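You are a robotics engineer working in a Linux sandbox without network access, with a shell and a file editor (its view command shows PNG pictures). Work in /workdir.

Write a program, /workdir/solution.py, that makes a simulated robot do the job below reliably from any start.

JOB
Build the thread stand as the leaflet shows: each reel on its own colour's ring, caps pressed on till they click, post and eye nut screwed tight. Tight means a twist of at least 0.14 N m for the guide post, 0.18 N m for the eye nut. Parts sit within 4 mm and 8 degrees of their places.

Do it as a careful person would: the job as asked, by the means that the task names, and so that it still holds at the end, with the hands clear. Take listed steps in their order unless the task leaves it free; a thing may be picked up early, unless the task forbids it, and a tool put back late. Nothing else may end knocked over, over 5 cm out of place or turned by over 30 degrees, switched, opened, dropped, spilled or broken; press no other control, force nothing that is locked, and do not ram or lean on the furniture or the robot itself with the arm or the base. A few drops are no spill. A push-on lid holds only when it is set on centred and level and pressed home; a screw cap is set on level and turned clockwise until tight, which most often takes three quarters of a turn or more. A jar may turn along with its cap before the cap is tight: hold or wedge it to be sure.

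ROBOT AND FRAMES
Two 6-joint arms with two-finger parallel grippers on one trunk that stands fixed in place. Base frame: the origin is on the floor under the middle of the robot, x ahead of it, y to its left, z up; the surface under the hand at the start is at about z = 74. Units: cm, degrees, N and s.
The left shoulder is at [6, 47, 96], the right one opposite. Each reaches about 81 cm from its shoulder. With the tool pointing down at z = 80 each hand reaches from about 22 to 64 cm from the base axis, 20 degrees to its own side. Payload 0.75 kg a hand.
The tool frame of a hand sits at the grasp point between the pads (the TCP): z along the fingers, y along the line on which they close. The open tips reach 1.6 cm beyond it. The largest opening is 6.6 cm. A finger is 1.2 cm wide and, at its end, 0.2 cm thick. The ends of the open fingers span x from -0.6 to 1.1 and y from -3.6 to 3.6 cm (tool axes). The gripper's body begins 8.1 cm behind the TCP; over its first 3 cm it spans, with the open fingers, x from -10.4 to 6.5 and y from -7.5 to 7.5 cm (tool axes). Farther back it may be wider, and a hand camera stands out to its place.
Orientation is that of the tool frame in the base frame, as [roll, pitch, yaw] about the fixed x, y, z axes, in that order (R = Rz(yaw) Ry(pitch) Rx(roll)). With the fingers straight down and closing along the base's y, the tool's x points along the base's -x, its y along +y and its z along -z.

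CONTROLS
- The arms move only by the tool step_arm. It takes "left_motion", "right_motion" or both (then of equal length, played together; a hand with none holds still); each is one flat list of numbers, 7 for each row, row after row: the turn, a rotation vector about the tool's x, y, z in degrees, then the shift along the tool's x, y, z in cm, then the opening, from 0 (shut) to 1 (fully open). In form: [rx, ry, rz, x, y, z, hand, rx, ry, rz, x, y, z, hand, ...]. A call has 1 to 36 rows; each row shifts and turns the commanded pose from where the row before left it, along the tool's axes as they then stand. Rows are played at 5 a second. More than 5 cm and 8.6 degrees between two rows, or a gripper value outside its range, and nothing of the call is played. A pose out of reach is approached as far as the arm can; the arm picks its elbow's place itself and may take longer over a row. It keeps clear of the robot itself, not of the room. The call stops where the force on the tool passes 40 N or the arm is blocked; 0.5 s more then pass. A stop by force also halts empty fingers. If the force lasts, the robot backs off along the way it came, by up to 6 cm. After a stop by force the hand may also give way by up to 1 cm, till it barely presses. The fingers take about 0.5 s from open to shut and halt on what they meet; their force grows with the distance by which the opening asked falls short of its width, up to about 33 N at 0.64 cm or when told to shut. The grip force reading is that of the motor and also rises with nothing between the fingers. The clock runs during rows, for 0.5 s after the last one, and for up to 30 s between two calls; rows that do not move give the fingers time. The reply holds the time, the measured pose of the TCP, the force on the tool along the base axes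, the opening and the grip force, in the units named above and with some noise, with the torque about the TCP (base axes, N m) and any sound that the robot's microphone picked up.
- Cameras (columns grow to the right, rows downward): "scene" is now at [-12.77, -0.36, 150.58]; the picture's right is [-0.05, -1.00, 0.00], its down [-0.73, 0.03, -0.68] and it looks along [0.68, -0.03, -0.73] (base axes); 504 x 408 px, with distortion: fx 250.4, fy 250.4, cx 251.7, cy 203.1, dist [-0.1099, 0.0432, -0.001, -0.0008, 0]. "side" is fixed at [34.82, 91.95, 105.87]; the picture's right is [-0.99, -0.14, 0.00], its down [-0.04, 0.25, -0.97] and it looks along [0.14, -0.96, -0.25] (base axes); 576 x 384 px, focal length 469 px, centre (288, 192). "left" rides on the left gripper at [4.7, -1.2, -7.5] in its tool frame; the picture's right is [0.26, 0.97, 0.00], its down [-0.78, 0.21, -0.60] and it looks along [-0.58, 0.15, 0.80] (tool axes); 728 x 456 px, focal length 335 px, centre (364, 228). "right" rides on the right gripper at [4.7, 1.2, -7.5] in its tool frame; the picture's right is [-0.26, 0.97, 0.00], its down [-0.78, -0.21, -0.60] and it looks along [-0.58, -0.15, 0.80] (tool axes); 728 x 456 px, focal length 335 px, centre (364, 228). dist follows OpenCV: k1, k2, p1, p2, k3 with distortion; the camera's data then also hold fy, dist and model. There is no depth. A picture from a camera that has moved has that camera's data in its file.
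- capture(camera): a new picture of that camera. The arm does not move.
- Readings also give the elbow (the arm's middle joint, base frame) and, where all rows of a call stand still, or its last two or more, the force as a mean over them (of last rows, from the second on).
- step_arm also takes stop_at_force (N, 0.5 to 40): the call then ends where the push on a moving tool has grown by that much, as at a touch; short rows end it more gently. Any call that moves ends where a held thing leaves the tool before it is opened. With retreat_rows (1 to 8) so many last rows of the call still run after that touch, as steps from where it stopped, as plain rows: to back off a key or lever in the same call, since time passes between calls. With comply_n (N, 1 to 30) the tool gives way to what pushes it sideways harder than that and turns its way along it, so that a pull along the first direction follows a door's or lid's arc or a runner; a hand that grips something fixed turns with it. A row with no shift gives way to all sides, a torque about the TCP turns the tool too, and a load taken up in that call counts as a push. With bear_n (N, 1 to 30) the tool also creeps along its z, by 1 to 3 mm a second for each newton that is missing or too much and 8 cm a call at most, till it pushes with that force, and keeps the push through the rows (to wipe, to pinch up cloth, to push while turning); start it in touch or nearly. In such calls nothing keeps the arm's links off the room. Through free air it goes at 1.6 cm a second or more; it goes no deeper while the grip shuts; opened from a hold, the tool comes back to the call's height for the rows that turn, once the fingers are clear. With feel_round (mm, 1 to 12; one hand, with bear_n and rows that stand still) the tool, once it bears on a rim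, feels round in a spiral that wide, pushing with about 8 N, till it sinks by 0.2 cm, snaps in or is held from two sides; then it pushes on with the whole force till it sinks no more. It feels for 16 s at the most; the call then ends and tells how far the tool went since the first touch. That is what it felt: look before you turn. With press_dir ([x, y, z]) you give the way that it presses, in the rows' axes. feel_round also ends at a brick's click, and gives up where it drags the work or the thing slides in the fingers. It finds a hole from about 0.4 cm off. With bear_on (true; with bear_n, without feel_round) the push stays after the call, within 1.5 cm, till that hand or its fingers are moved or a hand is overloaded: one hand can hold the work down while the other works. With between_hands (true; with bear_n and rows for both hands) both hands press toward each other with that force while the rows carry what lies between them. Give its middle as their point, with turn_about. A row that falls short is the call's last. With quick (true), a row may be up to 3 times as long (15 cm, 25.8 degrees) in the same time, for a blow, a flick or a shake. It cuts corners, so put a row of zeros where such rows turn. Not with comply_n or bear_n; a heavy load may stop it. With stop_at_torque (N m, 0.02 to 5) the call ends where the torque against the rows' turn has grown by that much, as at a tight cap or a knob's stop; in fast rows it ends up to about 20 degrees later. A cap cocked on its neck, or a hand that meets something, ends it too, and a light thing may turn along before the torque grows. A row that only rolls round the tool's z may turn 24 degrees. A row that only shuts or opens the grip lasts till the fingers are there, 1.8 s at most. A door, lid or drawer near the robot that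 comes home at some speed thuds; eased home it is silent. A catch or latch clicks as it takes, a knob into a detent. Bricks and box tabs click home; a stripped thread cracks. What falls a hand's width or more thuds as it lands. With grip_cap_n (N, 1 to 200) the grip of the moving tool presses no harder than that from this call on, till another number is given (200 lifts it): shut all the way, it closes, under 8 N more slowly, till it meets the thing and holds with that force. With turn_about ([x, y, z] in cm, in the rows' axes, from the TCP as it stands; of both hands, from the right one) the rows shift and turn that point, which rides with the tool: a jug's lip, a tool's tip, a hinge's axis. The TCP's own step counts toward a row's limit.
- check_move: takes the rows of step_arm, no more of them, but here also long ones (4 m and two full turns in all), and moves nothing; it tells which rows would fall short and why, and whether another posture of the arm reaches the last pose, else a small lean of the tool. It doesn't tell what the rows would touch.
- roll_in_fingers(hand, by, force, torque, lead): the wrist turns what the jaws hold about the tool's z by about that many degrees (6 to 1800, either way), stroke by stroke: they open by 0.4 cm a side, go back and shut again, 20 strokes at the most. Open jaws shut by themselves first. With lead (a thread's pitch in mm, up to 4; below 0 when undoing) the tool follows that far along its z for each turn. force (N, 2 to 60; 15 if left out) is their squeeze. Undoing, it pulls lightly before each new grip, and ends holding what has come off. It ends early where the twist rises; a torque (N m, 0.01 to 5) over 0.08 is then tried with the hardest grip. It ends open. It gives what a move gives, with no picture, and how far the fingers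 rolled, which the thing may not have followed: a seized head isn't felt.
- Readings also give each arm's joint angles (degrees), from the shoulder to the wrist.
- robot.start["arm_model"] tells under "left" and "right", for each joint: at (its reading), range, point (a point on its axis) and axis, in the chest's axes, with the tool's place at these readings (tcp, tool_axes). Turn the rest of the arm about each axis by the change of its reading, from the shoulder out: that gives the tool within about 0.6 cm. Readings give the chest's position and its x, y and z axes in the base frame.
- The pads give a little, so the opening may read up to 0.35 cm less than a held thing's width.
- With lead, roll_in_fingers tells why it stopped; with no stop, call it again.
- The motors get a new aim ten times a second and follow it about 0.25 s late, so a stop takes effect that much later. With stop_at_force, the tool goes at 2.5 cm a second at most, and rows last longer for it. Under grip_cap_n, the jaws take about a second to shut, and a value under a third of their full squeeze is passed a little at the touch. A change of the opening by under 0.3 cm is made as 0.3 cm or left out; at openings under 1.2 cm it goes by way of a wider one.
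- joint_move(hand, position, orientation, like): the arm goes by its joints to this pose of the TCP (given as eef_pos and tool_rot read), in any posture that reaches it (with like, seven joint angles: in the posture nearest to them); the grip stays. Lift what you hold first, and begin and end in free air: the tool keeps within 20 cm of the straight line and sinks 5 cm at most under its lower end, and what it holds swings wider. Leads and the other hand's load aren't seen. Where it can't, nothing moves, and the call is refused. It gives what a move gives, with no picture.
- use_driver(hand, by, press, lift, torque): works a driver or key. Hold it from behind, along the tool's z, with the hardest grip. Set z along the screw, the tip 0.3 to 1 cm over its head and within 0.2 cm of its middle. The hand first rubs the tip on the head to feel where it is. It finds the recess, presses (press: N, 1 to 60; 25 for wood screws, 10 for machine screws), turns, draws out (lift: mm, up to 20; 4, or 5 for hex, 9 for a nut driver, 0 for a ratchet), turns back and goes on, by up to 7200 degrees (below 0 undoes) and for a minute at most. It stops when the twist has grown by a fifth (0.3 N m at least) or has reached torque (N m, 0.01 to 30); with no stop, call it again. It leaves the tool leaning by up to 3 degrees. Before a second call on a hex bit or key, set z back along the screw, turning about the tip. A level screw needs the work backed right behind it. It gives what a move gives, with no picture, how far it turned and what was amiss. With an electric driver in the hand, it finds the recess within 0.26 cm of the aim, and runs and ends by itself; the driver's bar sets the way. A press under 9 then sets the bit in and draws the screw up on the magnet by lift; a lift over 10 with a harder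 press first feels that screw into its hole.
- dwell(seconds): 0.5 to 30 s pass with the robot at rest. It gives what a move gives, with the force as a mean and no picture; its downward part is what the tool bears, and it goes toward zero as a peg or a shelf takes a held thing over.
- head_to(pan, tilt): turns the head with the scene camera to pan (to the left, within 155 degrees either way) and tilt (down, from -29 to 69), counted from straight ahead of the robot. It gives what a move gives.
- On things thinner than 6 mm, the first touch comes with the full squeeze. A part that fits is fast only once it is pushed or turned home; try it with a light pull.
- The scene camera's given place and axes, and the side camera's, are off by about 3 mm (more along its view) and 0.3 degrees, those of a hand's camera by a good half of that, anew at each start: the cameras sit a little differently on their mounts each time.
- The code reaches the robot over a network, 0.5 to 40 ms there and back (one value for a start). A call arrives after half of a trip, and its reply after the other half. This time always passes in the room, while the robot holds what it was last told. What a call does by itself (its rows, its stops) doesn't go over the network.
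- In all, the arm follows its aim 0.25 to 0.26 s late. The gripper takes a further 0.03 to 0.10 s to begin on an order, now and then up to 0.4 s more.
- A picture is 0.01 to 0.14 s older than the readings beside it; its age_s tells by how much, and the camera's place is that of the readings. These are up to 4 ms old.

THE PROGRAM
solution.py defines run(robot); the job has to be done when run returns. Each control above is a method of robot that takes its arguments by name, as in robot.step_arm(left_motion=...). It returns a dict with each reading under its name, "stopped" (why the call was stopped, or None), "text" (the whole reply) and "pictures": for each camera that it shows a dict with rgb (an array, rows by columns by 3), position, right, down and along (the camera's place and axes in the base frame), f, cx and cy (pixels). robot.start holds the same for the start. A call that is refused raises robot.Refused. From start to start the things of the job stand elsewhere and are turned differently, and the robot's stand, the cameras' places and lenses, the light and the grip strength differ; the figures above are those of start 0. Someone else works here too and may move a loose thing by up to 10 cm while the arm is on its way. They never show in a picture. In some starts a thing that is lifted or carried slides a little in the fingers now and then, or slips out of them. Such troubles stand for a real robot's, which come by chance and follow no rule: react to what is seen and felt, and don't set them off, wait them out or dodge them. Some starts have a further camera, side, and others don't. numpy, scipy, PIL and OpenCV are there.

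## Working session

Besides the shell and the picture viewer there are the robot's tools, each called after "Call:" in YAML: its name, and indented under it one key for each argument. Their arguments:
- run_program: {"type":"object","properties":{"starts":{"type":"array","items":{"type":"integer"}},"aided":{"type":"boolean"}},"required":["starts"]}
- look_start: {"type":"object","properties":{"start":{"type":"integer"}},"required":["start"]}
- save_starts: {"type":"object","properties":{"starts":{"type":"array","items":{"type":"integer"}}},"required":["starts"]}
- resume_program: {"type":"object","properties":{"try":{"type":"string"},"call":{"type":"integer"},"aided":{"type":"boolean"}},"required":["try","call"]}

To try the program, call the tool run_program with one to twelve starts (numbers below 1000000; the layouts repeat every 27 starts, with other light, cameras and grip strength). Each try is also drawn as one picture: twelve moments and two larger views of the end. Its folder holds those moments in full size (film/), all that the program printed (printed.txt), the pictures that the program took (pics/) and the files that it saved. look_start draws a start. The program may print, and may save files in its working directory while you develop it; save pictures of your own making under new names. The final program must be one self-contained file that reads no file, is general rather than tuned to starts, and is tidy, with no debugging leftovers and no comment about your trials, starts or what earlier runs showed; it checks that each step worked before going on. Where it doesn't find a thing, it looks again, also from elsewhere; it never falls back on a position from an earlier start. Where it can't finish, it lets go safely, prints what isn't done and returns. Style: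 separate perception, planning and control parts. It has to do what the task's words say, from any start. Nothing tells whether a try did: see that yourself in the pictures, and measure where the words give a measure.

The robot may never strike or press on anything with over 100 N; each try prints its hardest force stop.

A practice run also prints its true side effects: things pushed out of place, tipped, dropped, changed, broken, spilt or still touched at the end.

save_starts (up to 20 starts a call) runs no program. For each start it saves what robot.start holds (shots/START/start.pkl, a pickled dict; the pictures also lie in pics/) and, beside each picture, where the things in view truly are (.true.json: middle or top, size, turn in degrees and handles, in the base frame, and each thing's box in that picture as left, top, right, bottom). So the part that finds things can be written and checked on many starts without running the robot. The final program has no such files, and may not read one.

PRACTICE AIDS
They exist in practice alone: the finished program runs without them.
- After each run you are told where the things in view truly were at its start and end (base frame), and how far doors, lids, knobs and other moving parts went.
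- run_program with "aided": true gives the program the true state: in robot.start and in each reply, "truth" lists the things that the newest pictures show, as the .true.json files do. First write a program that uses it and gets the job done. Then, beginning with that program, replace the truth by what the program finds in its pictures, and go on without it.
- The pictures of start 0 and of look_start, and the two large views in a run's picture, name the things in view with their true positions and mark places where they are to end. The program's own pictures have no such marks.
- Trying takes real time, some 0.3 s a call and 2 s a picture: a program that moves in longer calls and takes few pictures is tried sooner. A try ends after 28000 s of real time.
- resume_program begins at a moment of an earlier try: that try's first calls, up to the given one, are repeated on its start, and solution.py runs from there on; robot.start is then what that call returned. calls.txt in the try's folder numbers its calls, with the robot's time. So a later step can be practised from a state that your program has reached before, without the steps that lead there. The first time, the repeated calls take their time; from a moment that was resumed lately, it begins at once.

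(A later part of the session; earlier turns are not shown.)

```bash
cd /workdir; cat dev/harness.py dev/run012.py solution.py dev/lib.py dev/draw.py dev/data.py dev/t6.py dev/p1.py
```

```text
exec(open('/workdir/dev/lib.py').read())
import traceback
class Rec:
    def __init__(s,robot): s.r=robot; s.start=robot.start; s.Refused=robot.Refused; s.n=0; s.truth=None; s.time=0; s.log=[]
    def __getattr__(s,n):
        def f(**k):
            r=getattr(s.r,n)(**k); s.n+=1
            if n!='capture':
                s.time=r['time']
                x=[l for l in r['text'].split('\n') if not l.startswith(('left_','right_','chest','head','time','left joints','right joints'))]
                if x or r['stopped']: print('   #%d'%s.n,n,r['stopped'],str(x)[:260])
            s.truth=r.get('truth') or s.truth
            return r
        return f
def fmt(v): return '['+' '.join('%.2f'%x for x in v)+']'
def dump(w,name):
    r=w.robot; w.robot=None
    for h in w.hands: h.robot=None; h.reply={k:v for k,v in h.reply.items() if k not in('pictures','truth')}
    al=w.album; w.album=[]
    def plain(o):
        if isinstance(o,Shape): return ('shape',o.name)
        if isinstance(o,type) and o.__module__ not in('numpy','builtins') or isinstance(o,type) and o.__name__ in globals(): return ('class',o.__name__)
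    class P(pickle.Pickler):
        def persistent_id(s,o): return plain(o)
    P(open(name,'wb')).dump((r.n,{k:v for k,v in w.__dict__.items() if not callable(v)}))
    w.robot=r; w.album=al
    for h in w.hands: h.robot=r
def undump(name,r,cls):
    class U(pickle.Unpickler):
        def persistent_load(s,i): return globals()[i[1].upper()] if i[0]=='shape' else globals()[i[1]]
    n,d=U(open(name,'rb')).load(); w=cls.__new__(cls); w.__dict__.update(d); w.robot=r
    for h in w.hands:
        h.robot=r
        if 'aim' in h.__dict__: h.command=h.chain.ideal_pose(h.__dict__.pop('aim'))
    if r: r.n=n
    return w
SHOTS=[]
def shot(view,things,solids,text,**k):
    SHOTS.append(overlay(view,things,solids,size=260,text=text,**k))
def flush():
    for i in range(0,len(SHOTS),30): sheet(SHOTS[i:i+30],6,'sheet%d.jpg'%(i//30))
def instrument(r):
    g=globals()
    def wrap(cls,name,before=None,after=None):
        f=getattr(cls,name)
        def h(self,*a,**k):
            if before: before(self,*a)
            out=f(self,*a,**k)
            if after: after(self,out,*a)
            return out
        setattr(cls,name,h)
    def lean(c,q): return int(deg(math.acos(min(1,-c.pose(q)[1][2,2]))))
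    def pitch(h): return int(deg(math.atan2(-h.axis[0],-h.axis[2])))
    wrap(Mover,'take',lambda s,h,p,hold,q,room:print('#%d t%d take'%(r.n,r.time),p.kind,h.side,fmt(p.at),fmt(p.axis),'lean',lean(h.chain,q),'pitch',pitch(hold),'hold',fmt(hold.at)),
         lambda s,o,h,*a:print('    held',fmt(h.held.at),pitch(h.held),'w',h.width))
    wrap(Mover,'set_down',lambda s,h,rest,q:print('#%d set_down'%r.n,fmt(rest.at),fmt(rest.axis),'lean',lean(h.chain,q)),lambda s,o,*a:print('    left',fmt(s.bench.loose[-1].at),fmt(s.bench.loose[-1].axis)))
    wrap(Scout,'study',None,lambda s,o,p:print('#%d t%d study'%(r.n,r.time),fmt(p),len(o),'missing',s.bench.missing()))
    wrap(Mover,'haul',lambda s,st:print('#%d t%d haul'%(r.n,r.time),fmt(s.bench.base.at),[fmt(x) for x in st]),lambda s,o,st:print('    base',fmt(s.bench.base.at)))
    hi=g['held_in']
    def held_in(view,held,*a):
        out=hi(view,held,*a); p=out[0].placed(*view.chain.pose(view.q)); d=out[0].at-held.at
        if np.abs(d).max()>0.06 or out[1]<0.55: print('      in hand moved',fmt(d),'%.1f deg sup %.2f'%(deg(angle_between(out[0].axis,held.axis)),out[1])); shot(view,[p],[],'#%d held %.2f'%(r.n,out[1]))
        return out
    g['held_in']=held_in
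    fu=g['follow_up']
    def follow_up(part,views,screens,*a):
        at=part.at.copy(); out=fu(part,views,screens,*a)
        if not out or np.linalg.norm(part.at-at)>0.4: print('      follow_up',part.kind,out,fmt(part.at-at)); shot(views[-1],[part],screens,'#%d follow %s'%(r.n,out))
        return out
    g['follow_up']=follow_up
    def note(s,tag,h,seat,tip,shift,views):
        if tag=='seen': print('    seen',shift,fmt(tip.at-seat.filled().at),'%.1f'%deg(angle_between(tip.axis,UP))); return
        e=h.place(tip)-seat.mouth(); d=h.dip(tip); rad_=unit((seat.mouth()-h.chain.shoulder)*[1,1,0]); tan=np.cross(UP,rad_)
        if tag=='hover':
            m=e+d*e[2]; print('    #%d hover arc-miss r %.2f t %.2f h %.2f'%(r.n,m@rad_,m@tan,e[2]),'shift',fmt([shift@rad_,shift@tan]),end='')
            shot(views[-1],[h.held.placed(*views[-1].chain.pose(views[-1].q)),seat.host.part if seat.host else s.bench.base],[],'#%d %s'%(r.n,seat.kind),centre=seat.mouth(),w=int(3*335/np.linalg.norm(seat.mouth()-views[-1].at)))
        else: print('  ' if tag=='peck' else '    ',tag,'r %.2f t %.2f z %.2f'%(e@rad_,e@tan,e[2]),'F',h.force)
    Builder.note=note
import json
from PIL import Image
def loadview(f,C,width=4):
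    p={k:(np.array(v) if isinstance(v,list) else v) for k,v in json.load(open(f)).items()}; p['rgb']=np.array(Image.open(f[:-4]+'png').convert('RGB')); side=f[:-5].split('_')[-1]
    if side not in C: return View(p,p['position'],picture_axes(p))
    c=C[side]; R=picture_axes(p)@c.eye_rot.T; return HandView(p,c,c.ideal_joints(p['position']-R@c.eye_at,R),width)
exec(open('/workdir/dev/harness.py').read())
def screw(self,hand,seat,tip):
    r=self.robot; z0=hand.place(tip)[2]; m=seat.mouth()
    def st(t): print('     ',t,fmt(hand.place(tip)-m),'j6 %.0f'%deg(hand.q[5]),'lag %.1f'%deg(hand.aim[5]-hand.q[5]),'M',hand.reply[hand.side+'_moment'],hand.force,hand.width)
    dump(self,'screw_%s.pkl'%seat.kind); print('DUMP',r.n)
    hand.relax(); st('start'); at=hand.place(tip); R=hand.pose()[1]; turned=0
    while True:
        path=[]
        for a in rad(turned+np.arange(8,41,8)):
            R1=rot_z(-a)@R; path.append(hand.chain.solve(np.r_[at[:2],hand.place(tip)[2]-0.25]-R1@tip,R1))
        path=np.array(path)
        if hand.chain.slack(path).min()<0.02 or np.abs(path[0]-hand.q).max()>1: break
        hand.follow(path,free=False); turned+=40; st('turn %d'%turned)
        if deg(hand.aim[5]-hand.q[5])>3: break
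    hand.relax(); a=hand.place(tip); hand.goal=hand.q.copy(); hand.line(hand.pose()[0]+0.5*UP,step=0.2,free=False); st('pull'); hand.line(hand.pose()[0]-(hand.place(tip)-a)[2]*UP-0.1*UP,step=0.2,free=False); st('back')
    for i in range(3):
        rep=r.roll_in_fingers(hand=hand.side,by=1200,force=20,torque=0.24,lead=1.0); hand.take(rep,True); st('roll')
        if rep['stopped']: break
def run(robot):
    r=Rec(robot); instrument(r); w=Builder(r); Builder.screw=screw
    try:
        w.survey(); print('#%d t%d surveyed'%(r.n,r.time),[(p.kind,p.at.round(1).tolist(),int(deg(math.acos(p.axis[2])))) for p in w.bench.loose[5:]]); dump(w,'surveyed.pkl')
        for i in range(8):
            try:
                if w.bring_base_near(): break
            except Trouble as t: print('TROUBLE',t)
        dump(w,'hauled.pkl'); print('DUMP',r.n)
        B=w.bench; sp,re,ca,po,di,nu=B.steps
        for seat in sp[:2]+re[:2]+ca[:2]+po+di+nu:
            for i in range(5):
                try:
                    if w.install(seat): break
                except Trouble as t:
                    print('TROUBLE',t)
                    if any(h.held for h in w.hands): raise
    except Exception: traceback.print_exc(file=sys.stdout)
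    flush(); print('t',r.time)
exec(open('/workdir/dev/harness.py').read())
def trim_exp(r):
    rng=np.random.default_rng(int(abs(r.start['left_eef_pos'][0])*1000)); LOG=[]
    hands=[Hand(r,s) for s in SIDES]; park=lambda h:h.chain.ideal_joints(h.chain.shoulder*[1,1.08,1]+[25,0,8],tool_rot(0.,0.))
    for h in hands: h.follow(between(h.chain,h.goal,park(h)))
    for h in hands:
        sg=1 if h.side=='left' else -1
        for k in range(8):
            while True:
                p=V(rng.uniform(34,48),sg*rng.uniform(-14,25),rng.uniform(96,100)); hd=math.atan2(*(p-h.chain.shoulder)[1::-1])+rng.uniform(-.6,.6)
                R=tool_rot(hd,rad(rng.choice([0,0,15,30,45]))); q=h.chain.ideal_joints(p,R)
                if h.chain.slack(q)>0.1 and h.chain.slack(h.chain.ideal_joints(p+2*UP,R))>0.05: break
            h.follow(between(h.chain,h.goal,h.chain.solve(p+2*UP,R))); pt=V(0,0,4)
            for f in (h.trim,h.trim_old,h.trim,h.trim_old):
                g=p+rng.normal(0,.15,3); h.line(g+1.2*UP,R,1.0); h.line(g,R,1.0); n=r.n; e0=h.place(pt)-g-R@pt; sl=unit((p-h.chain.shoulder)*[1,1,0])*.3+UP
                ok=f(g,R,pt,0.05,0.2,sl); e=h.place(pt)-g-R@pt; LOG.append((f.__name__,r.n-n,ok,np.linalg.norm(e-sl*e[2]),e[2],np.linalg.norm(e0-sl*e0[2]),e0[2]))
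        h.follow(between(h.chain,h.goal,park(h)))
    for nm in ('trim','trim_old'):
        X=np.array([l[1:] for l in LOG if l[0]==nm],float); print(nm,'tries',np.bincount(X[:,0].astype(int)),'ok %.2f'%X[:,1].mean(),'xy',np.percentile(X[:,2],[50,90,100]),'z',np.percentile(abs(X[:,3]),[50,100]),'before',np.percentile(X[:,4],[50,90,100]),np.percentile(X[:,5],[0,50,100]))
def screw_exp(r):
    w=undump('/workdir/runs/012_start18/screw_post.pkl',r,Builder); hand=w.hands[1]; seat=w.bench.steps[3][0]; m=seat.mouth()
    tip=hand.held.at-POST.length/2*hand.held.axis
    def st(t):
        print(' ',r.n,'t%d'%r.time,t,fmt(hand.place(tip)-m),'j6 %.1f'%deg(hand.q[5]),'lag %.2f'%deg(hand.aim[5]-hand.q[5]-hand.sag[5]),'M',hand.reply['right_moment'],hand.force,hand.width,hand.reply['right_gripper_force'])
    def truth():
        hand.look(); print('   ',[(x['name'],x['centre'],x.get('yaw')) for x in r.truth if 'post' in x['name'] or 'base' in x['name']])
    def turn(by,at,sink,**k):
        R=hand.chain.pose(hand.goal)[1]; A=np.linspace(0,by,int(abs(by)/7.8)+2)[1:]
        hand.follow([hand.chain.solve(at-sink*a/by*UP-rot_z(-rad(a))@R@tip,rot_z(-rad(a))@R) for a in A],free=False,**k)
    hand.relax(); turn(150,hand.place(tip),0.25); st('turned'); hand.relax(); foot=hand.place(tip); hand.held=None; hand.grip(4.0)
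    tip=V(.25,0,1.5+11.5); hd=math.atan2(*(m-hand.chain.shoulder)[1::-1])
    def over(j6): R=tool_rot(hd-rad(j6),0.); return foot-R@tip,R
    def regrip(cap):
        hand.grip(4.0); hand.follow([hand.chain.solve(*over(a)) for a in np.arange(deg(hand.q[5]),-150,-7.8)]); hand.trim(*over(-150),Gripper.PAD,0.08); hand.grip(0,grip_cap_n=cap); hand.play([],3); st('gripped')
    tight=False
    for k in range(8):
        regrip(6)
        for i in range(3):
            turn(100,foot,0.035); foot=foot-0.035*UP; st('turn')
            if hand.reply['right_moment'][2]>0.2: tight=True; break
        truth()
        if tight: break
    regrip(6)
    for cap in (6,9,12,16,20,26,200):
        hand.grip(0,grip_cap_n=cap); turn(14,foot,0); st('cap %d'%cap); hand.play([],2); st('   again'); truth()
    hand.relax(); hand.grip(4.0); truth()
def run(robot):
    r=Rec(robot)
    try: (screw_exp if robot.start['time']>1 else trim_exp)(r)
    except Exception: traceback.print_exc(file=sys.stdout)
import glob, sys, pickle, time, os
for _f in sorted(glob.glob('/workdir/src/[a-z]_*.py')): exec(compile(open(_f).read(),_f,'exec'))
np.set_printoptions(precision=2,suppress=True,linewidth=200)
rad=np.radians; deg=np.degrees
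exec(open('/workdir/dev/draw.py').read())
def overlay(view,things,solids=(),w=None,size=400,centre=None,text='',flip=True):
    c=view.project(things[0].at if centre is None else centre)
    if w is None:
        t=things[0]; w=int((np.hypot(t.shape.radius,t.shape.length/2) if hasattr(t,'shape') else 9)*1.25*view.focal/np.linalg.norm(t.at-view.at))+4
    k=size/(2*w); M=np.array([[k,0,size/2-k*c[0]],[0,k,size/2-k*c[1]]])
    if flip: M=np.array([[-k,0,size/2+k*c[0]],[0,-k,size/2+k*c[1]]])
    im=cv2.warpAffine(view.rgb,M,(size,size),flags=cv2.INTER_CUBIC)[...,::-1].copy()
    for t in things:
        p,_=t.lines(view.at,3*np.linalg.norm(t.at-view.at)/view.focal); p=p[view.shows(p,solids)]
        for u in view.project(p)@M[:,:2].T+M[:,2]: cv2.circle(im,tuple(np.round(u*16).astype(int)),14,(255,0,255),-1,cv2.LINE_AA,4)
    for i,l in enumerate(text.split('\n')): cv2.putText(im,l,(3,13+13*i),0,0.42,(0,255,255))
    return im
def sheet(ims,cols,out='/workdir/view/m.png'):
    ims=list(ims)
    while len(ims)%cols: ims.append(ims[0]*0)
    cv2.imwrite(out,np.vstack([np.hstack(ims[i:i+cols]) for i in range(0,len(ims),cols)]))
V=lambda *a: np.array(a,float)
exec(open('/workdir/dev/lib.py').read())
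from PIL import Image
RUNS=sorted(glob.glob('/workdir/runs/*/survey.pkl'))
class Fake:
    def __init__(s,start): s.start=start
def load(f):
    D=pickle.load(open(f,'rb')); d=os.path.dirname(f); w=Scout(Fake(D['start']))
    for h,e in zip(w.hands,D['values'][:34].reshape(2,17)): h.chain.error=e; h.q=w.parked(h)
    H={h.side:h for h in w.hands}; VS=[]
    for v,png in zip(D['views'],[x for x in sorted(glob.glob(d+'/pics/*.png')) if '/000_' not in x]):
        p=dict(v['pic']); p['rgb']=np.array(Image.open(png).convert('RGB'))
        if v['side']=='scene': x=View(p,p['position'],picture_axes(p),[s for h in w.hands for s in h.solids()])
        else: c=H[v['side']].chain; x=View(p,*c.eye(v['q']),[f.placed(*c.pose(v['q'])) for f in Gripper.fingers(v['width'])])
        x.tag=v['tag']; x.side=v['side']; x.n=v['n']; VS.append(x)
    x,y,a=D['values'][-3:]; base=Base([x,y,Bench.BASE_TOP],rot_z(a)); T=D['truth']
    tb=[t for t in T if t['name']=='thread stand base'][0]; da=(a-rad(tb['yaw']+90)+np.pi)%(2*np.pi)-np.pi
    for t in T: t['at']=np.r_[base.at[:2],0]+rot_z(da)@(np.array(t['centre'])-np.r_[tb['centre'][:2],0])
    w.name=d.split('start')[-1]; w.truth=T; w.views=VS; w.base0=base; w.D=D
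    return w
KIND={'teal silk reel':'teal','silver silk reel':'silver','blue silk reel':'blue','green silk reel':'green','tension disc':'disc','reel cap':'cap','eye nut':'nut'}
def bench_of(w):
    v=w.views[0]; m=find_mat(v); l=find_leaflet(v,m); sp=[t for t in w.truth if t['name']=='guide post'][0]['at']
    Fit(m,w.views[1:-1],w.base0.solids(),[.7,.7,.01,.001,.001,.02],(12,8,5,3)); w.materr=(m.at+m.rot@Mat.PEG-sp)[:2]
    B=Bench(m,w.base0,l); B.loose=[Part(POST,sp)]+[Part(SPINDLE,t['at']) for t in w.truth if t['name']=='spindle']; w.bench=B; return B
exec(open('/workdir/dev/data.py').read())
ims=[]; np.random.seed(0); N=0; NV=int(sys.argv[2]); SC=[]
for f in [RUNS[int(i)] for i in sys.argv[1].split(',')]:
    w=load(f); B=bench_of(w)
    for t in w.truth:
        k=KIND.get(t['name'])
        if not k: continue
        vs=[v for v in w.views if v.tag in('look','sweep') and v.shows(t['at'][None],B.screens(),border=40)[0]]
        if not vs: print(w.name,k,'no view'); continue
        vs=sorted(vs,key=lambda v:angle_between(t['at']-v.at,v.rot[:,2])*10+np.linalg.norm(v.at-t['at'])); vs=[v for v in vs if v.side==vs[0].side][:NV]; v=vs[0]
        t0=time.time(); near=t['at']+np.r_[np.random.uniform(-1,1,2),0]; S=[Search(v,B,near[:2],(8,8),0.1) for v in vs]
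        sc,p=identify(k,S,near,1.8); p=p or Part(KINDS[k][0],t["at"]); tilt=deg(math.acos(p.axis[2])); e=p.at-t['at']; te=abs(tilt-t['tilt'])
        if p.shape is REEL: te=min(te,abs(180-tilt-t['tilt']))
        N+=1; SC.append(sc)
        if sc<0.45 or np.abs(e).max()>0.45 or te>7:
            print(w.name,k,'%.2f'%sc,e,'tilt %.0f/%.0f'%(tilt,t['tilt']),'rest %.2f'%(p.at[2]-p.resting(B.floor(p.at))),'%.1fs'%(time.time()-t0))
            for v in vs: ims.append(overlay(v,[p],B.screens(),size=160,text='%s %s %.2f\n%.0f/%.0f'%(w.name,k,sc,tilt,t['tilt'])))
print(N,np.percentile(SC,[0,5,25,50]))
sheet(ims,8)
exec(open('/workdir/dev/data.py').read())
import json
KIND.update({'spindle':'spindle','guide post':'post'})
def layout(n):
    T={}
    for m in (n,n+27):
        for f in glob.glob(f'/workdir/shots/{m}/pics/*.true.json'):
            for t in json.load(open(f))['things']:
                if not any(np.linalg.norm(V(*t['centre'])-k)<1.2 for k in T): T[tuple(t['centre'])]=t
    T=list(T.values()); st=pickle.load(open(f'/workdir/shots/{n}/start.pkl','rb')); chains=[Chain(st,s) for s in SIDES]
    tb=[t for t in T if t['name']=='thread stand base'][0]; tp=[t for t in T if t['name']=='guide post'][0]
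    mat=Mat(V(tp['centre'][0]-7,tp['centre'][1]+14,75.1),np.eye(3)); base=Base(V(*tb['centre'][:2],78.3),rot_z(rad(tb['yaw']+90)))
    p=st['pictures']['scene']; B=Bench(mat,base,[Block([(mat.at[0]+17+b,y,74+u) for b,u in ((-0.5,0),(5,31),(20,31),(20,0)) for y in (-26,26)])]); B.loose=B.stocked()
    for t in T:
        k=KIND.get(t['name'])
        if k in (None,'spindle','post'): continue
        ax=(rot_z(rad(t['yaw']))@rot_y(rad(t['tilt'])))[:,2]; part=Part(KINDS[k][0],t['centre'],ax,k)
        if 5<t['tilt']<85 or 95<t['tilt']<175:
            best=None
            for h in (0,90,180,270) if part.shape is not REEL else (0,180):
                c=Part(part.shape,t['centre'],(rot_z(rad(t['yaw']+h))@rot_y(rad(t['tilt'])))[:,2],k); d=c.dots(0.3); g=(d[:,2]-B.floor(d)).min()
                if best is None or g>best[0]: best=(g,c)
            part=best[1]
        B.loose.append(part)
    return chains,B
def lean(c,q): R=c.pose(q)[1]; return int(deg(math.acos(min(1,-R[2,2]))))
def carry(chains,B,part,seat,avoid=None):
    o=''
    for i in range(5):
        r=Relay(chains,B,part,seat,avoid); cost,arm,hold,q=r.first(part)
        if not np.isfinite(cost): return o+' NONE',None
        c2,q2,rest=r.then(chains[arm],hold); B.loose.remove(part)
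        o+=('%.1f'%cost if i==0 else '')+'LR'[arm]+'%d>%d'%(lean(chains[arm],q),lean(chains[arm],q2))
        if rest is None: seat.part=seat.filled(); return o,seat.part
        part=Part(rest.shape,rest.at,rest.axis,part.kind); B.loose.append(part)
        if seat is None: return o,part
    return o+' LOOP',None
if __name__=='__main__':
  for n in map(int,sys.argv[1].split(',')):
    t0=time.time(); chains,B=layout(n); stops=haul_plan(B,chains); sw=sweep_of(B.base,stops); o=[]
    for p in [p for p in B.loose if p.shape not in (POST,SPINDLE) and sw(p.dots(1.0)).max()>-1.5]:
        o.append('clear '+p.kind+':'+carry(chains,B,p,None,sw)[0])
    B.move_base(Base(stops[-1],B.base.rot))
    for step in B.steps:
        for seat in sorted(step,key=lambda s:-np.linalg.norm(s.mouth()-chains[0].shoulder)):
            C=[p for p in B.loose if p.kind==seat.kind]
            if not C: o.append(seat.kind+':?'); seat.part=seat.filled(); continue
            p=max(C,key=lambda p:p.at[1]); o.append(seat.kind[:3]+':'+carry(chains,B,p,seat)[0]); seat.part=seat.filled()
    print(n,[s[:2].round().tolist() for s in stops],' '.join(o),'%.0fs'%(time.time()-t0),flush=True)
```

```bash
cd /workdir; ls runs; cut -c1-220 runs/012_start18/printed.txt | head -150
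```

```text
003_start0
004_start0
004_start27
004_start54
004_start81
005_start54
006_start54
007_start27
007_start54
007_start81
008_start0
008_start54
008_start81
009_start54
010_start1
010_start16
010_start9
011_start113
011_start118
011_start121
011_start123
011_start125
011_start127
011_start128
011_start129
011_start133
012_start0
012_start18
012_start4
013_start0
013_start18
013_start4
014_start18
015_start0
016_start0
017_start18
018_start0
018_start18
#52 t140 study [40.47 -34.35 76.10] 2 missing ['blue', 'silver', 'teal', 'cap']
      follow_up nut False [0.02 -0.04 -0.45]
      follow_up cap True [0.69 -0.32 -0.78]
#56 t155 study [54.37 -39.69 76.10] 2 missing ['blue', 'silver', 'teal', 'cap']
#60 t167 study [36.75 -17.83 76.10] 2 missing ['blue', 'silver', 'cap']
#64 t195 study [49.49 10.91 76.10] 2 missing ['blue', 'silver']
#69 t211 study [37.13 38.58 76.10] 2 missing ['silver']
#74 t228 study [43.51 -5.70 76.10] 2 missing ['silver']
#78 t236 study [66.50 0.00 76.10] 2 missing ['silver']
#83 t250 study [66.50 15.00 76.10] 2 missing []
#83 t250 surveyed [('cap', [40.7, -35.0, 75.7], 0), ('disc', [56.3, -23.3, 75.5], 0), ('cap', [56.1, -41.2, 74.5], 28), ('nut', [53.4, -35.6, 76.4], 87), ('cap', [56.0, -41.1, 74.5], 0), ('green', [42.7, -23.8, 76.3], 90
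#83 t250 haul [52.21 -2.37 78.30] ['[41.00 -2.37 78.30]', '[41.00 -6.00 78.30]']
    base [40.93 -5.86 78.30]
DUMP 114
#114 t304 take spindle left [56.22 26.65 79.33] [0.00 0.00 1.00] lean 17 pitch 18 hold [0.09 0.00 0.29]
      in hand moved [0.15 0.03 -0.06] 3.4 deg sup 0.71
    held [0.16 0.03 0.19] 14 w 1.29
      in hand moved [0.06 -0.01 -0.08] 0.8 deg sup 0.74
    #136 hover arc-miss r -0.02 t 0.01 h 0.38 shift [0.00 0.00]   peck r 0.08 t 0.02 z -0.05 F [-8.5 12.1  1.6]
    #146 hover arc-miss r 0.08 t -0.05 h 0.93 shift [0.00 0.00]   peck r 0.25 t -0.00 z 0.07 F [-9.4 11.3  3.2]
    #156 hover arc-miss r 0.26 t 0.01 h 0.89 shift [0.11 0.02]   peck r 0.56 t 0.11 z 0.10 F [-9.2 12.6  0.8]
    #166 hover arc-miss r -0.14 t -0.00 h 0.59 shift [-0.11 -0.02]   peck r -0.06 t -0.02 z -0.21 F [-7.9 10.3  1.6]
     bear r -0.12 t -0.00 z -1.41 F [-1.5  2.   9.1]
    seen True [-0.08 0.04 0.12] 0.7
#179 t377 take spindle left [56.23 11.65 79.32] [0.00 0.00 1.00] lean 36 pitch 36 hold [1.08 0.00 2.11]
    held [1.07 0.03 2.06] 35 w 1.29
    #199 hover arc-miss r 0.22 t 0.06 h 1.04 shift [0.00 0.00]   peck r 0.61 t 0.08 z 0.02 F [-5.2  7.3  2.7]
      in hand moved [-0.03 0.01 0.07] 0.7 deg sup 0.75
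    #209 hover arc-miss r 0.16 t 0.00 h 0.81 shift [0.00 0.00]   peck r 0.19 t 0.01 z -0.15 F [-8.  11.2  1.4]
    #215 hover arc-miss r 0.07 t -0.01 h 0.37 shift [0.11 0.01]   peck r 0.09 t -0.01 z 0.11 F [-8.8 10.8  1. ]
    #225 hover arc-miss r -0.05 t 0.06 h 0.49 shift [-0.11 -0.01]   peck r 0.03 t -0.02 z -0.17 F [-4.6  5.7  2.6]
      in hand moved [-0.03 0.01 0.07] 0.2 deg sup 0.74
    #234 hover arc-miss r 0.02 t 0.07 h 0.43 shift [-0.01 0.11]   peck r 0.05 t -0.01 z -0.46 F [-7.5  9.8  1.5]
     bear r -0.08 t 0.04 z -1.52 F [-1.8  2.8 13.3]
    seen True [-0.03 0.06 -0.03] 0.4
#245 t447 take green right [42.75 -23.84 76.30] [0.59 0.81 0.00] lean 42 pitch -132 hold [1.32 0.00 1.97]
      in hand moved [-0.07 0.02 -0.04] 0.5 deg sup 0.73
    held [1.33 0.02 1.92] -131 w 2.64
    #260 hover arc-miss r -0.09 t -0.10 h 0.24 shift [0.00 0.00]   peck r -0.33 t -0.18 z -0.70 F [-3.  -6.2  1.9]
     bear r -0.25 t 0.02 z -6.82 F [ 6.6 12.4 -1.2]
    seen True [0.05 -0.17 -0.03] 0.1
#273 t491 take blue left [37.42 38.85 75.34] [0.94 0.35 0.00] lean 41 pitch 48 hold [1.32 0.00 1.97]
    held [1.37 0.01 1.95] 48 w 2.67
    #292 hover arc-miss r -0.06 t -0.02 h 0.20 shift [0.00 0.00]   peck r -0.15 t 0.05 z -0.46 F [-4.9 11.   1.1]
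     bear r 0.12 t -0.03 z -3.65 F [-2.1  4.8  2.5]
    seen True [0.13 0.01 -0.11] 0.5
#302 t533 take cap right [40.67 -35.00 75.65] [0.00 0.00 1.00] lean 12 pitch 12 hold [0.38 0.00 1.26]
      in hand moved [-0.05 0.02 0.07] 0.9 deg sup 0.62
    held [0.26 0.02 1.43] 11 w 2.37
    #322 hover arc-miss r 0.00 t 0.00 h 0.27 shift [0.00 0.00]   peck r -0.23 t -0.14 z -0.74 F [-9.4 -9.7 -1. ]
   #328 step_arm None ['heard: snap']
     bear r -0.45 t -0.23 z -1.00 F [ 6.   7.9 15. ]
    seen True [-0.02 0.02 -0.11] 5.4
#332 t577 take cap right [55.95 -41.11 74.47] [0.00 0.00 1.00] lean 0 pitch 0 hold [0.35 0.00 1.27]
      in hand moved [-0.04 0.02 0.07] 1.5 deg sup 0.69
    held [0.30 0.02 1.42] 1 w 2.37
    #351 hover arc-miss r -0.23 t -0.09 h 0.73 shift [0.00 0.00]   peck r -0.30 t -0.07 z -0.58 F [-8.8 -8.2  0.7]
   #356 step_arm None ['heard: snap']
     bear r -0.09 t -0.13 z -0.90 F [-4.6 -4.4 11.5]
    seen True [-0.08 -0.06 0.09] 2.8
#360 t614 take post right [56.24 -16.35 82.65] [0.00 0.00 1.00] lean 5 pitch 6 hold [0.76 0.00 4.98]
      in hand moved [-0.11 -0.04 0.14] 0.7 deg sup 0.59
    held [0.82 -0.04 5.44] 6 w 2.49
      in hand moved [0.12 0.04 -0.20] 0.6 deg sup 0.62
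      in hand moved [-0.00 0.00 -0.01] 0.1 deg sup 0.53
    #382 hover arc-miss r -0.49 t 0.00 h 0.34 shift [0.00 0.00]   peck r -0.37 t -0.02 z 0.07 F [-3.6 -4.5  1.1]
    #387 hover arc-miss r 0.02 t -0.03 h 0.44 shift [0.00 0.00]   peck r 0.14 t 0.02 z 0.03 F [-1.1 -1.   2.5]
    #397 hover arc-miss r 0.11 t -0.05 h 0.32 shift [0.11 -0.02]   peck r -0.13 t 0.03 z -0.35 F [-4.7 -4.3 -0.1]
     bear r 0.03 t -0.02 z -0.48 F [-2.7 -5.4  1.5]
DUMP 400
      start [0.03 -0.00 -0.47] j6 2 lag 0.0 M [0.12, -0.34, -0.04] [-1.2 -0.9 -5.6] 2.49
      turn 40 [0.09 0.00 -0.49] j6 44 lag 0.9 M [-0.1, 0.01, 0.12] [-5.4 -7.8 -3.3] 2.49
      turn 80 [0.15 -0.05 -0.50] j6 86 lag 0.6 M [-0.24, 0.18, 0.13] [-4.6 -7.2 -2.3] 2.49
      turn 120 [0.02 -0.05 -0.51] j6 125 lag 0.5 M [0.0, -0.2, 0.15] [ -8.9 -11.9  -2.2] 2.49
      turn 160 [0.03 -0.08 -0.53] j6 163 lag 0.5 M [-0.15, -0.01, 0.11] [-6.4 -7.3 -1.1] 2.49
      pull [-0.17 -0.24 -0.50] j6 163 lag -0.3 M [0.1, -0.3, -0.02] [-11.2 -13.9 -15.9] 2.49
      back [-0.05 -0.11 -0.52] j6 163 lag 0.4 M [-0.13, 0.17, 0.01] [10.7 11.8  1.4] 2.49
   #409 roll_in_fingers the arm has no room for the strokes ['fingers rolled: 3.0', 'strokes: 3', 'stopped: the arm has no room for the strokes']
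      roll [-0.02 -0.38 -0.37] j6 175 lag 0.0 M [0.07, 0.0, 0.06] [-6.5 -6.3  0.1] 2.46
      follow_up post True [-0.05 -0.13 0.40]
    seen True [-0.05 -0.13 0.40] 0.1
#413 t700 take disc right [56.25 -23.34 75.48] [0.00 0.00 1.00] lean 0 pitch 0 hold [0.35 0.00 1.25]
      in hand moved [-0.01 0.02 -0.10] 0.8 deg sup 0.66
    held [0.33 0.02 1.12] 1 w 3.48
    #433 hover arc-miss r 0.03 t -0.02 h 0.31 shift [0.00 0.00]   peck r -0.15 t -0.05 z -0.59 F [-6.8 -8.8 -2.2]
     bear r -0.13 t -0.03 z -1.28 F [-7.9 -8.9  4.7]
    seen True [-0.01 -0.12 0.32] 0.4
#441 t738 take nut right [53.41 -35.63 76.37] [0.96 -0.27 0.05] lean 34 pitch 54 hold [-0.14 0.00 0.75]
      in hand moved [0.02 -0.03 0.37] 4.2 deg sup 0.66
    held [-0.06 -0.03 0.84] 50 w 2.37
#453 set_down [49.75 -29.86 76.65] [0.00 0.00 1.00] lean 50
      in hand moved [0.17 0.04 -0.54] 1.3 deg sup 0.59
      follow_up nut False [-0.25 0.18 -0.12]
      follow_up nut True [0.40 -0.09 -1.15]
#465 t780 study [52.23 -28.01 78.30] 2 missing []
    left [52.63 -28.09 77.15] [0.00 0.00 1.00]
#465 t780 take nut right [52.63 -28.09 77.15] [0.00 0.00 1.00] lean 0 pitch 0 hold [0.35 0.00 0.30]
      follow_up nut False [-0.00 0.00 -0.20]
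      follow_up nut True [-0.17 -0.11 -0.72]
#473 t795 study [52.63 -28.09 77.15] 2 missing []
TROUBLE the nut wasn't where it had been
#473 t795 take nut right [52.49 -28.29 76.40] [0.00 0.00 1.00] lean 0 pitch 0 hold [0.35 0.00 0.50]
      follow_up nut True [0.40 0.22 -0.97]
TROUBLE the nut lies otherwise than planned for
TROUBLE no hand can get at the nut
TROUBLE no hand can get at the nut
t 801.8
```

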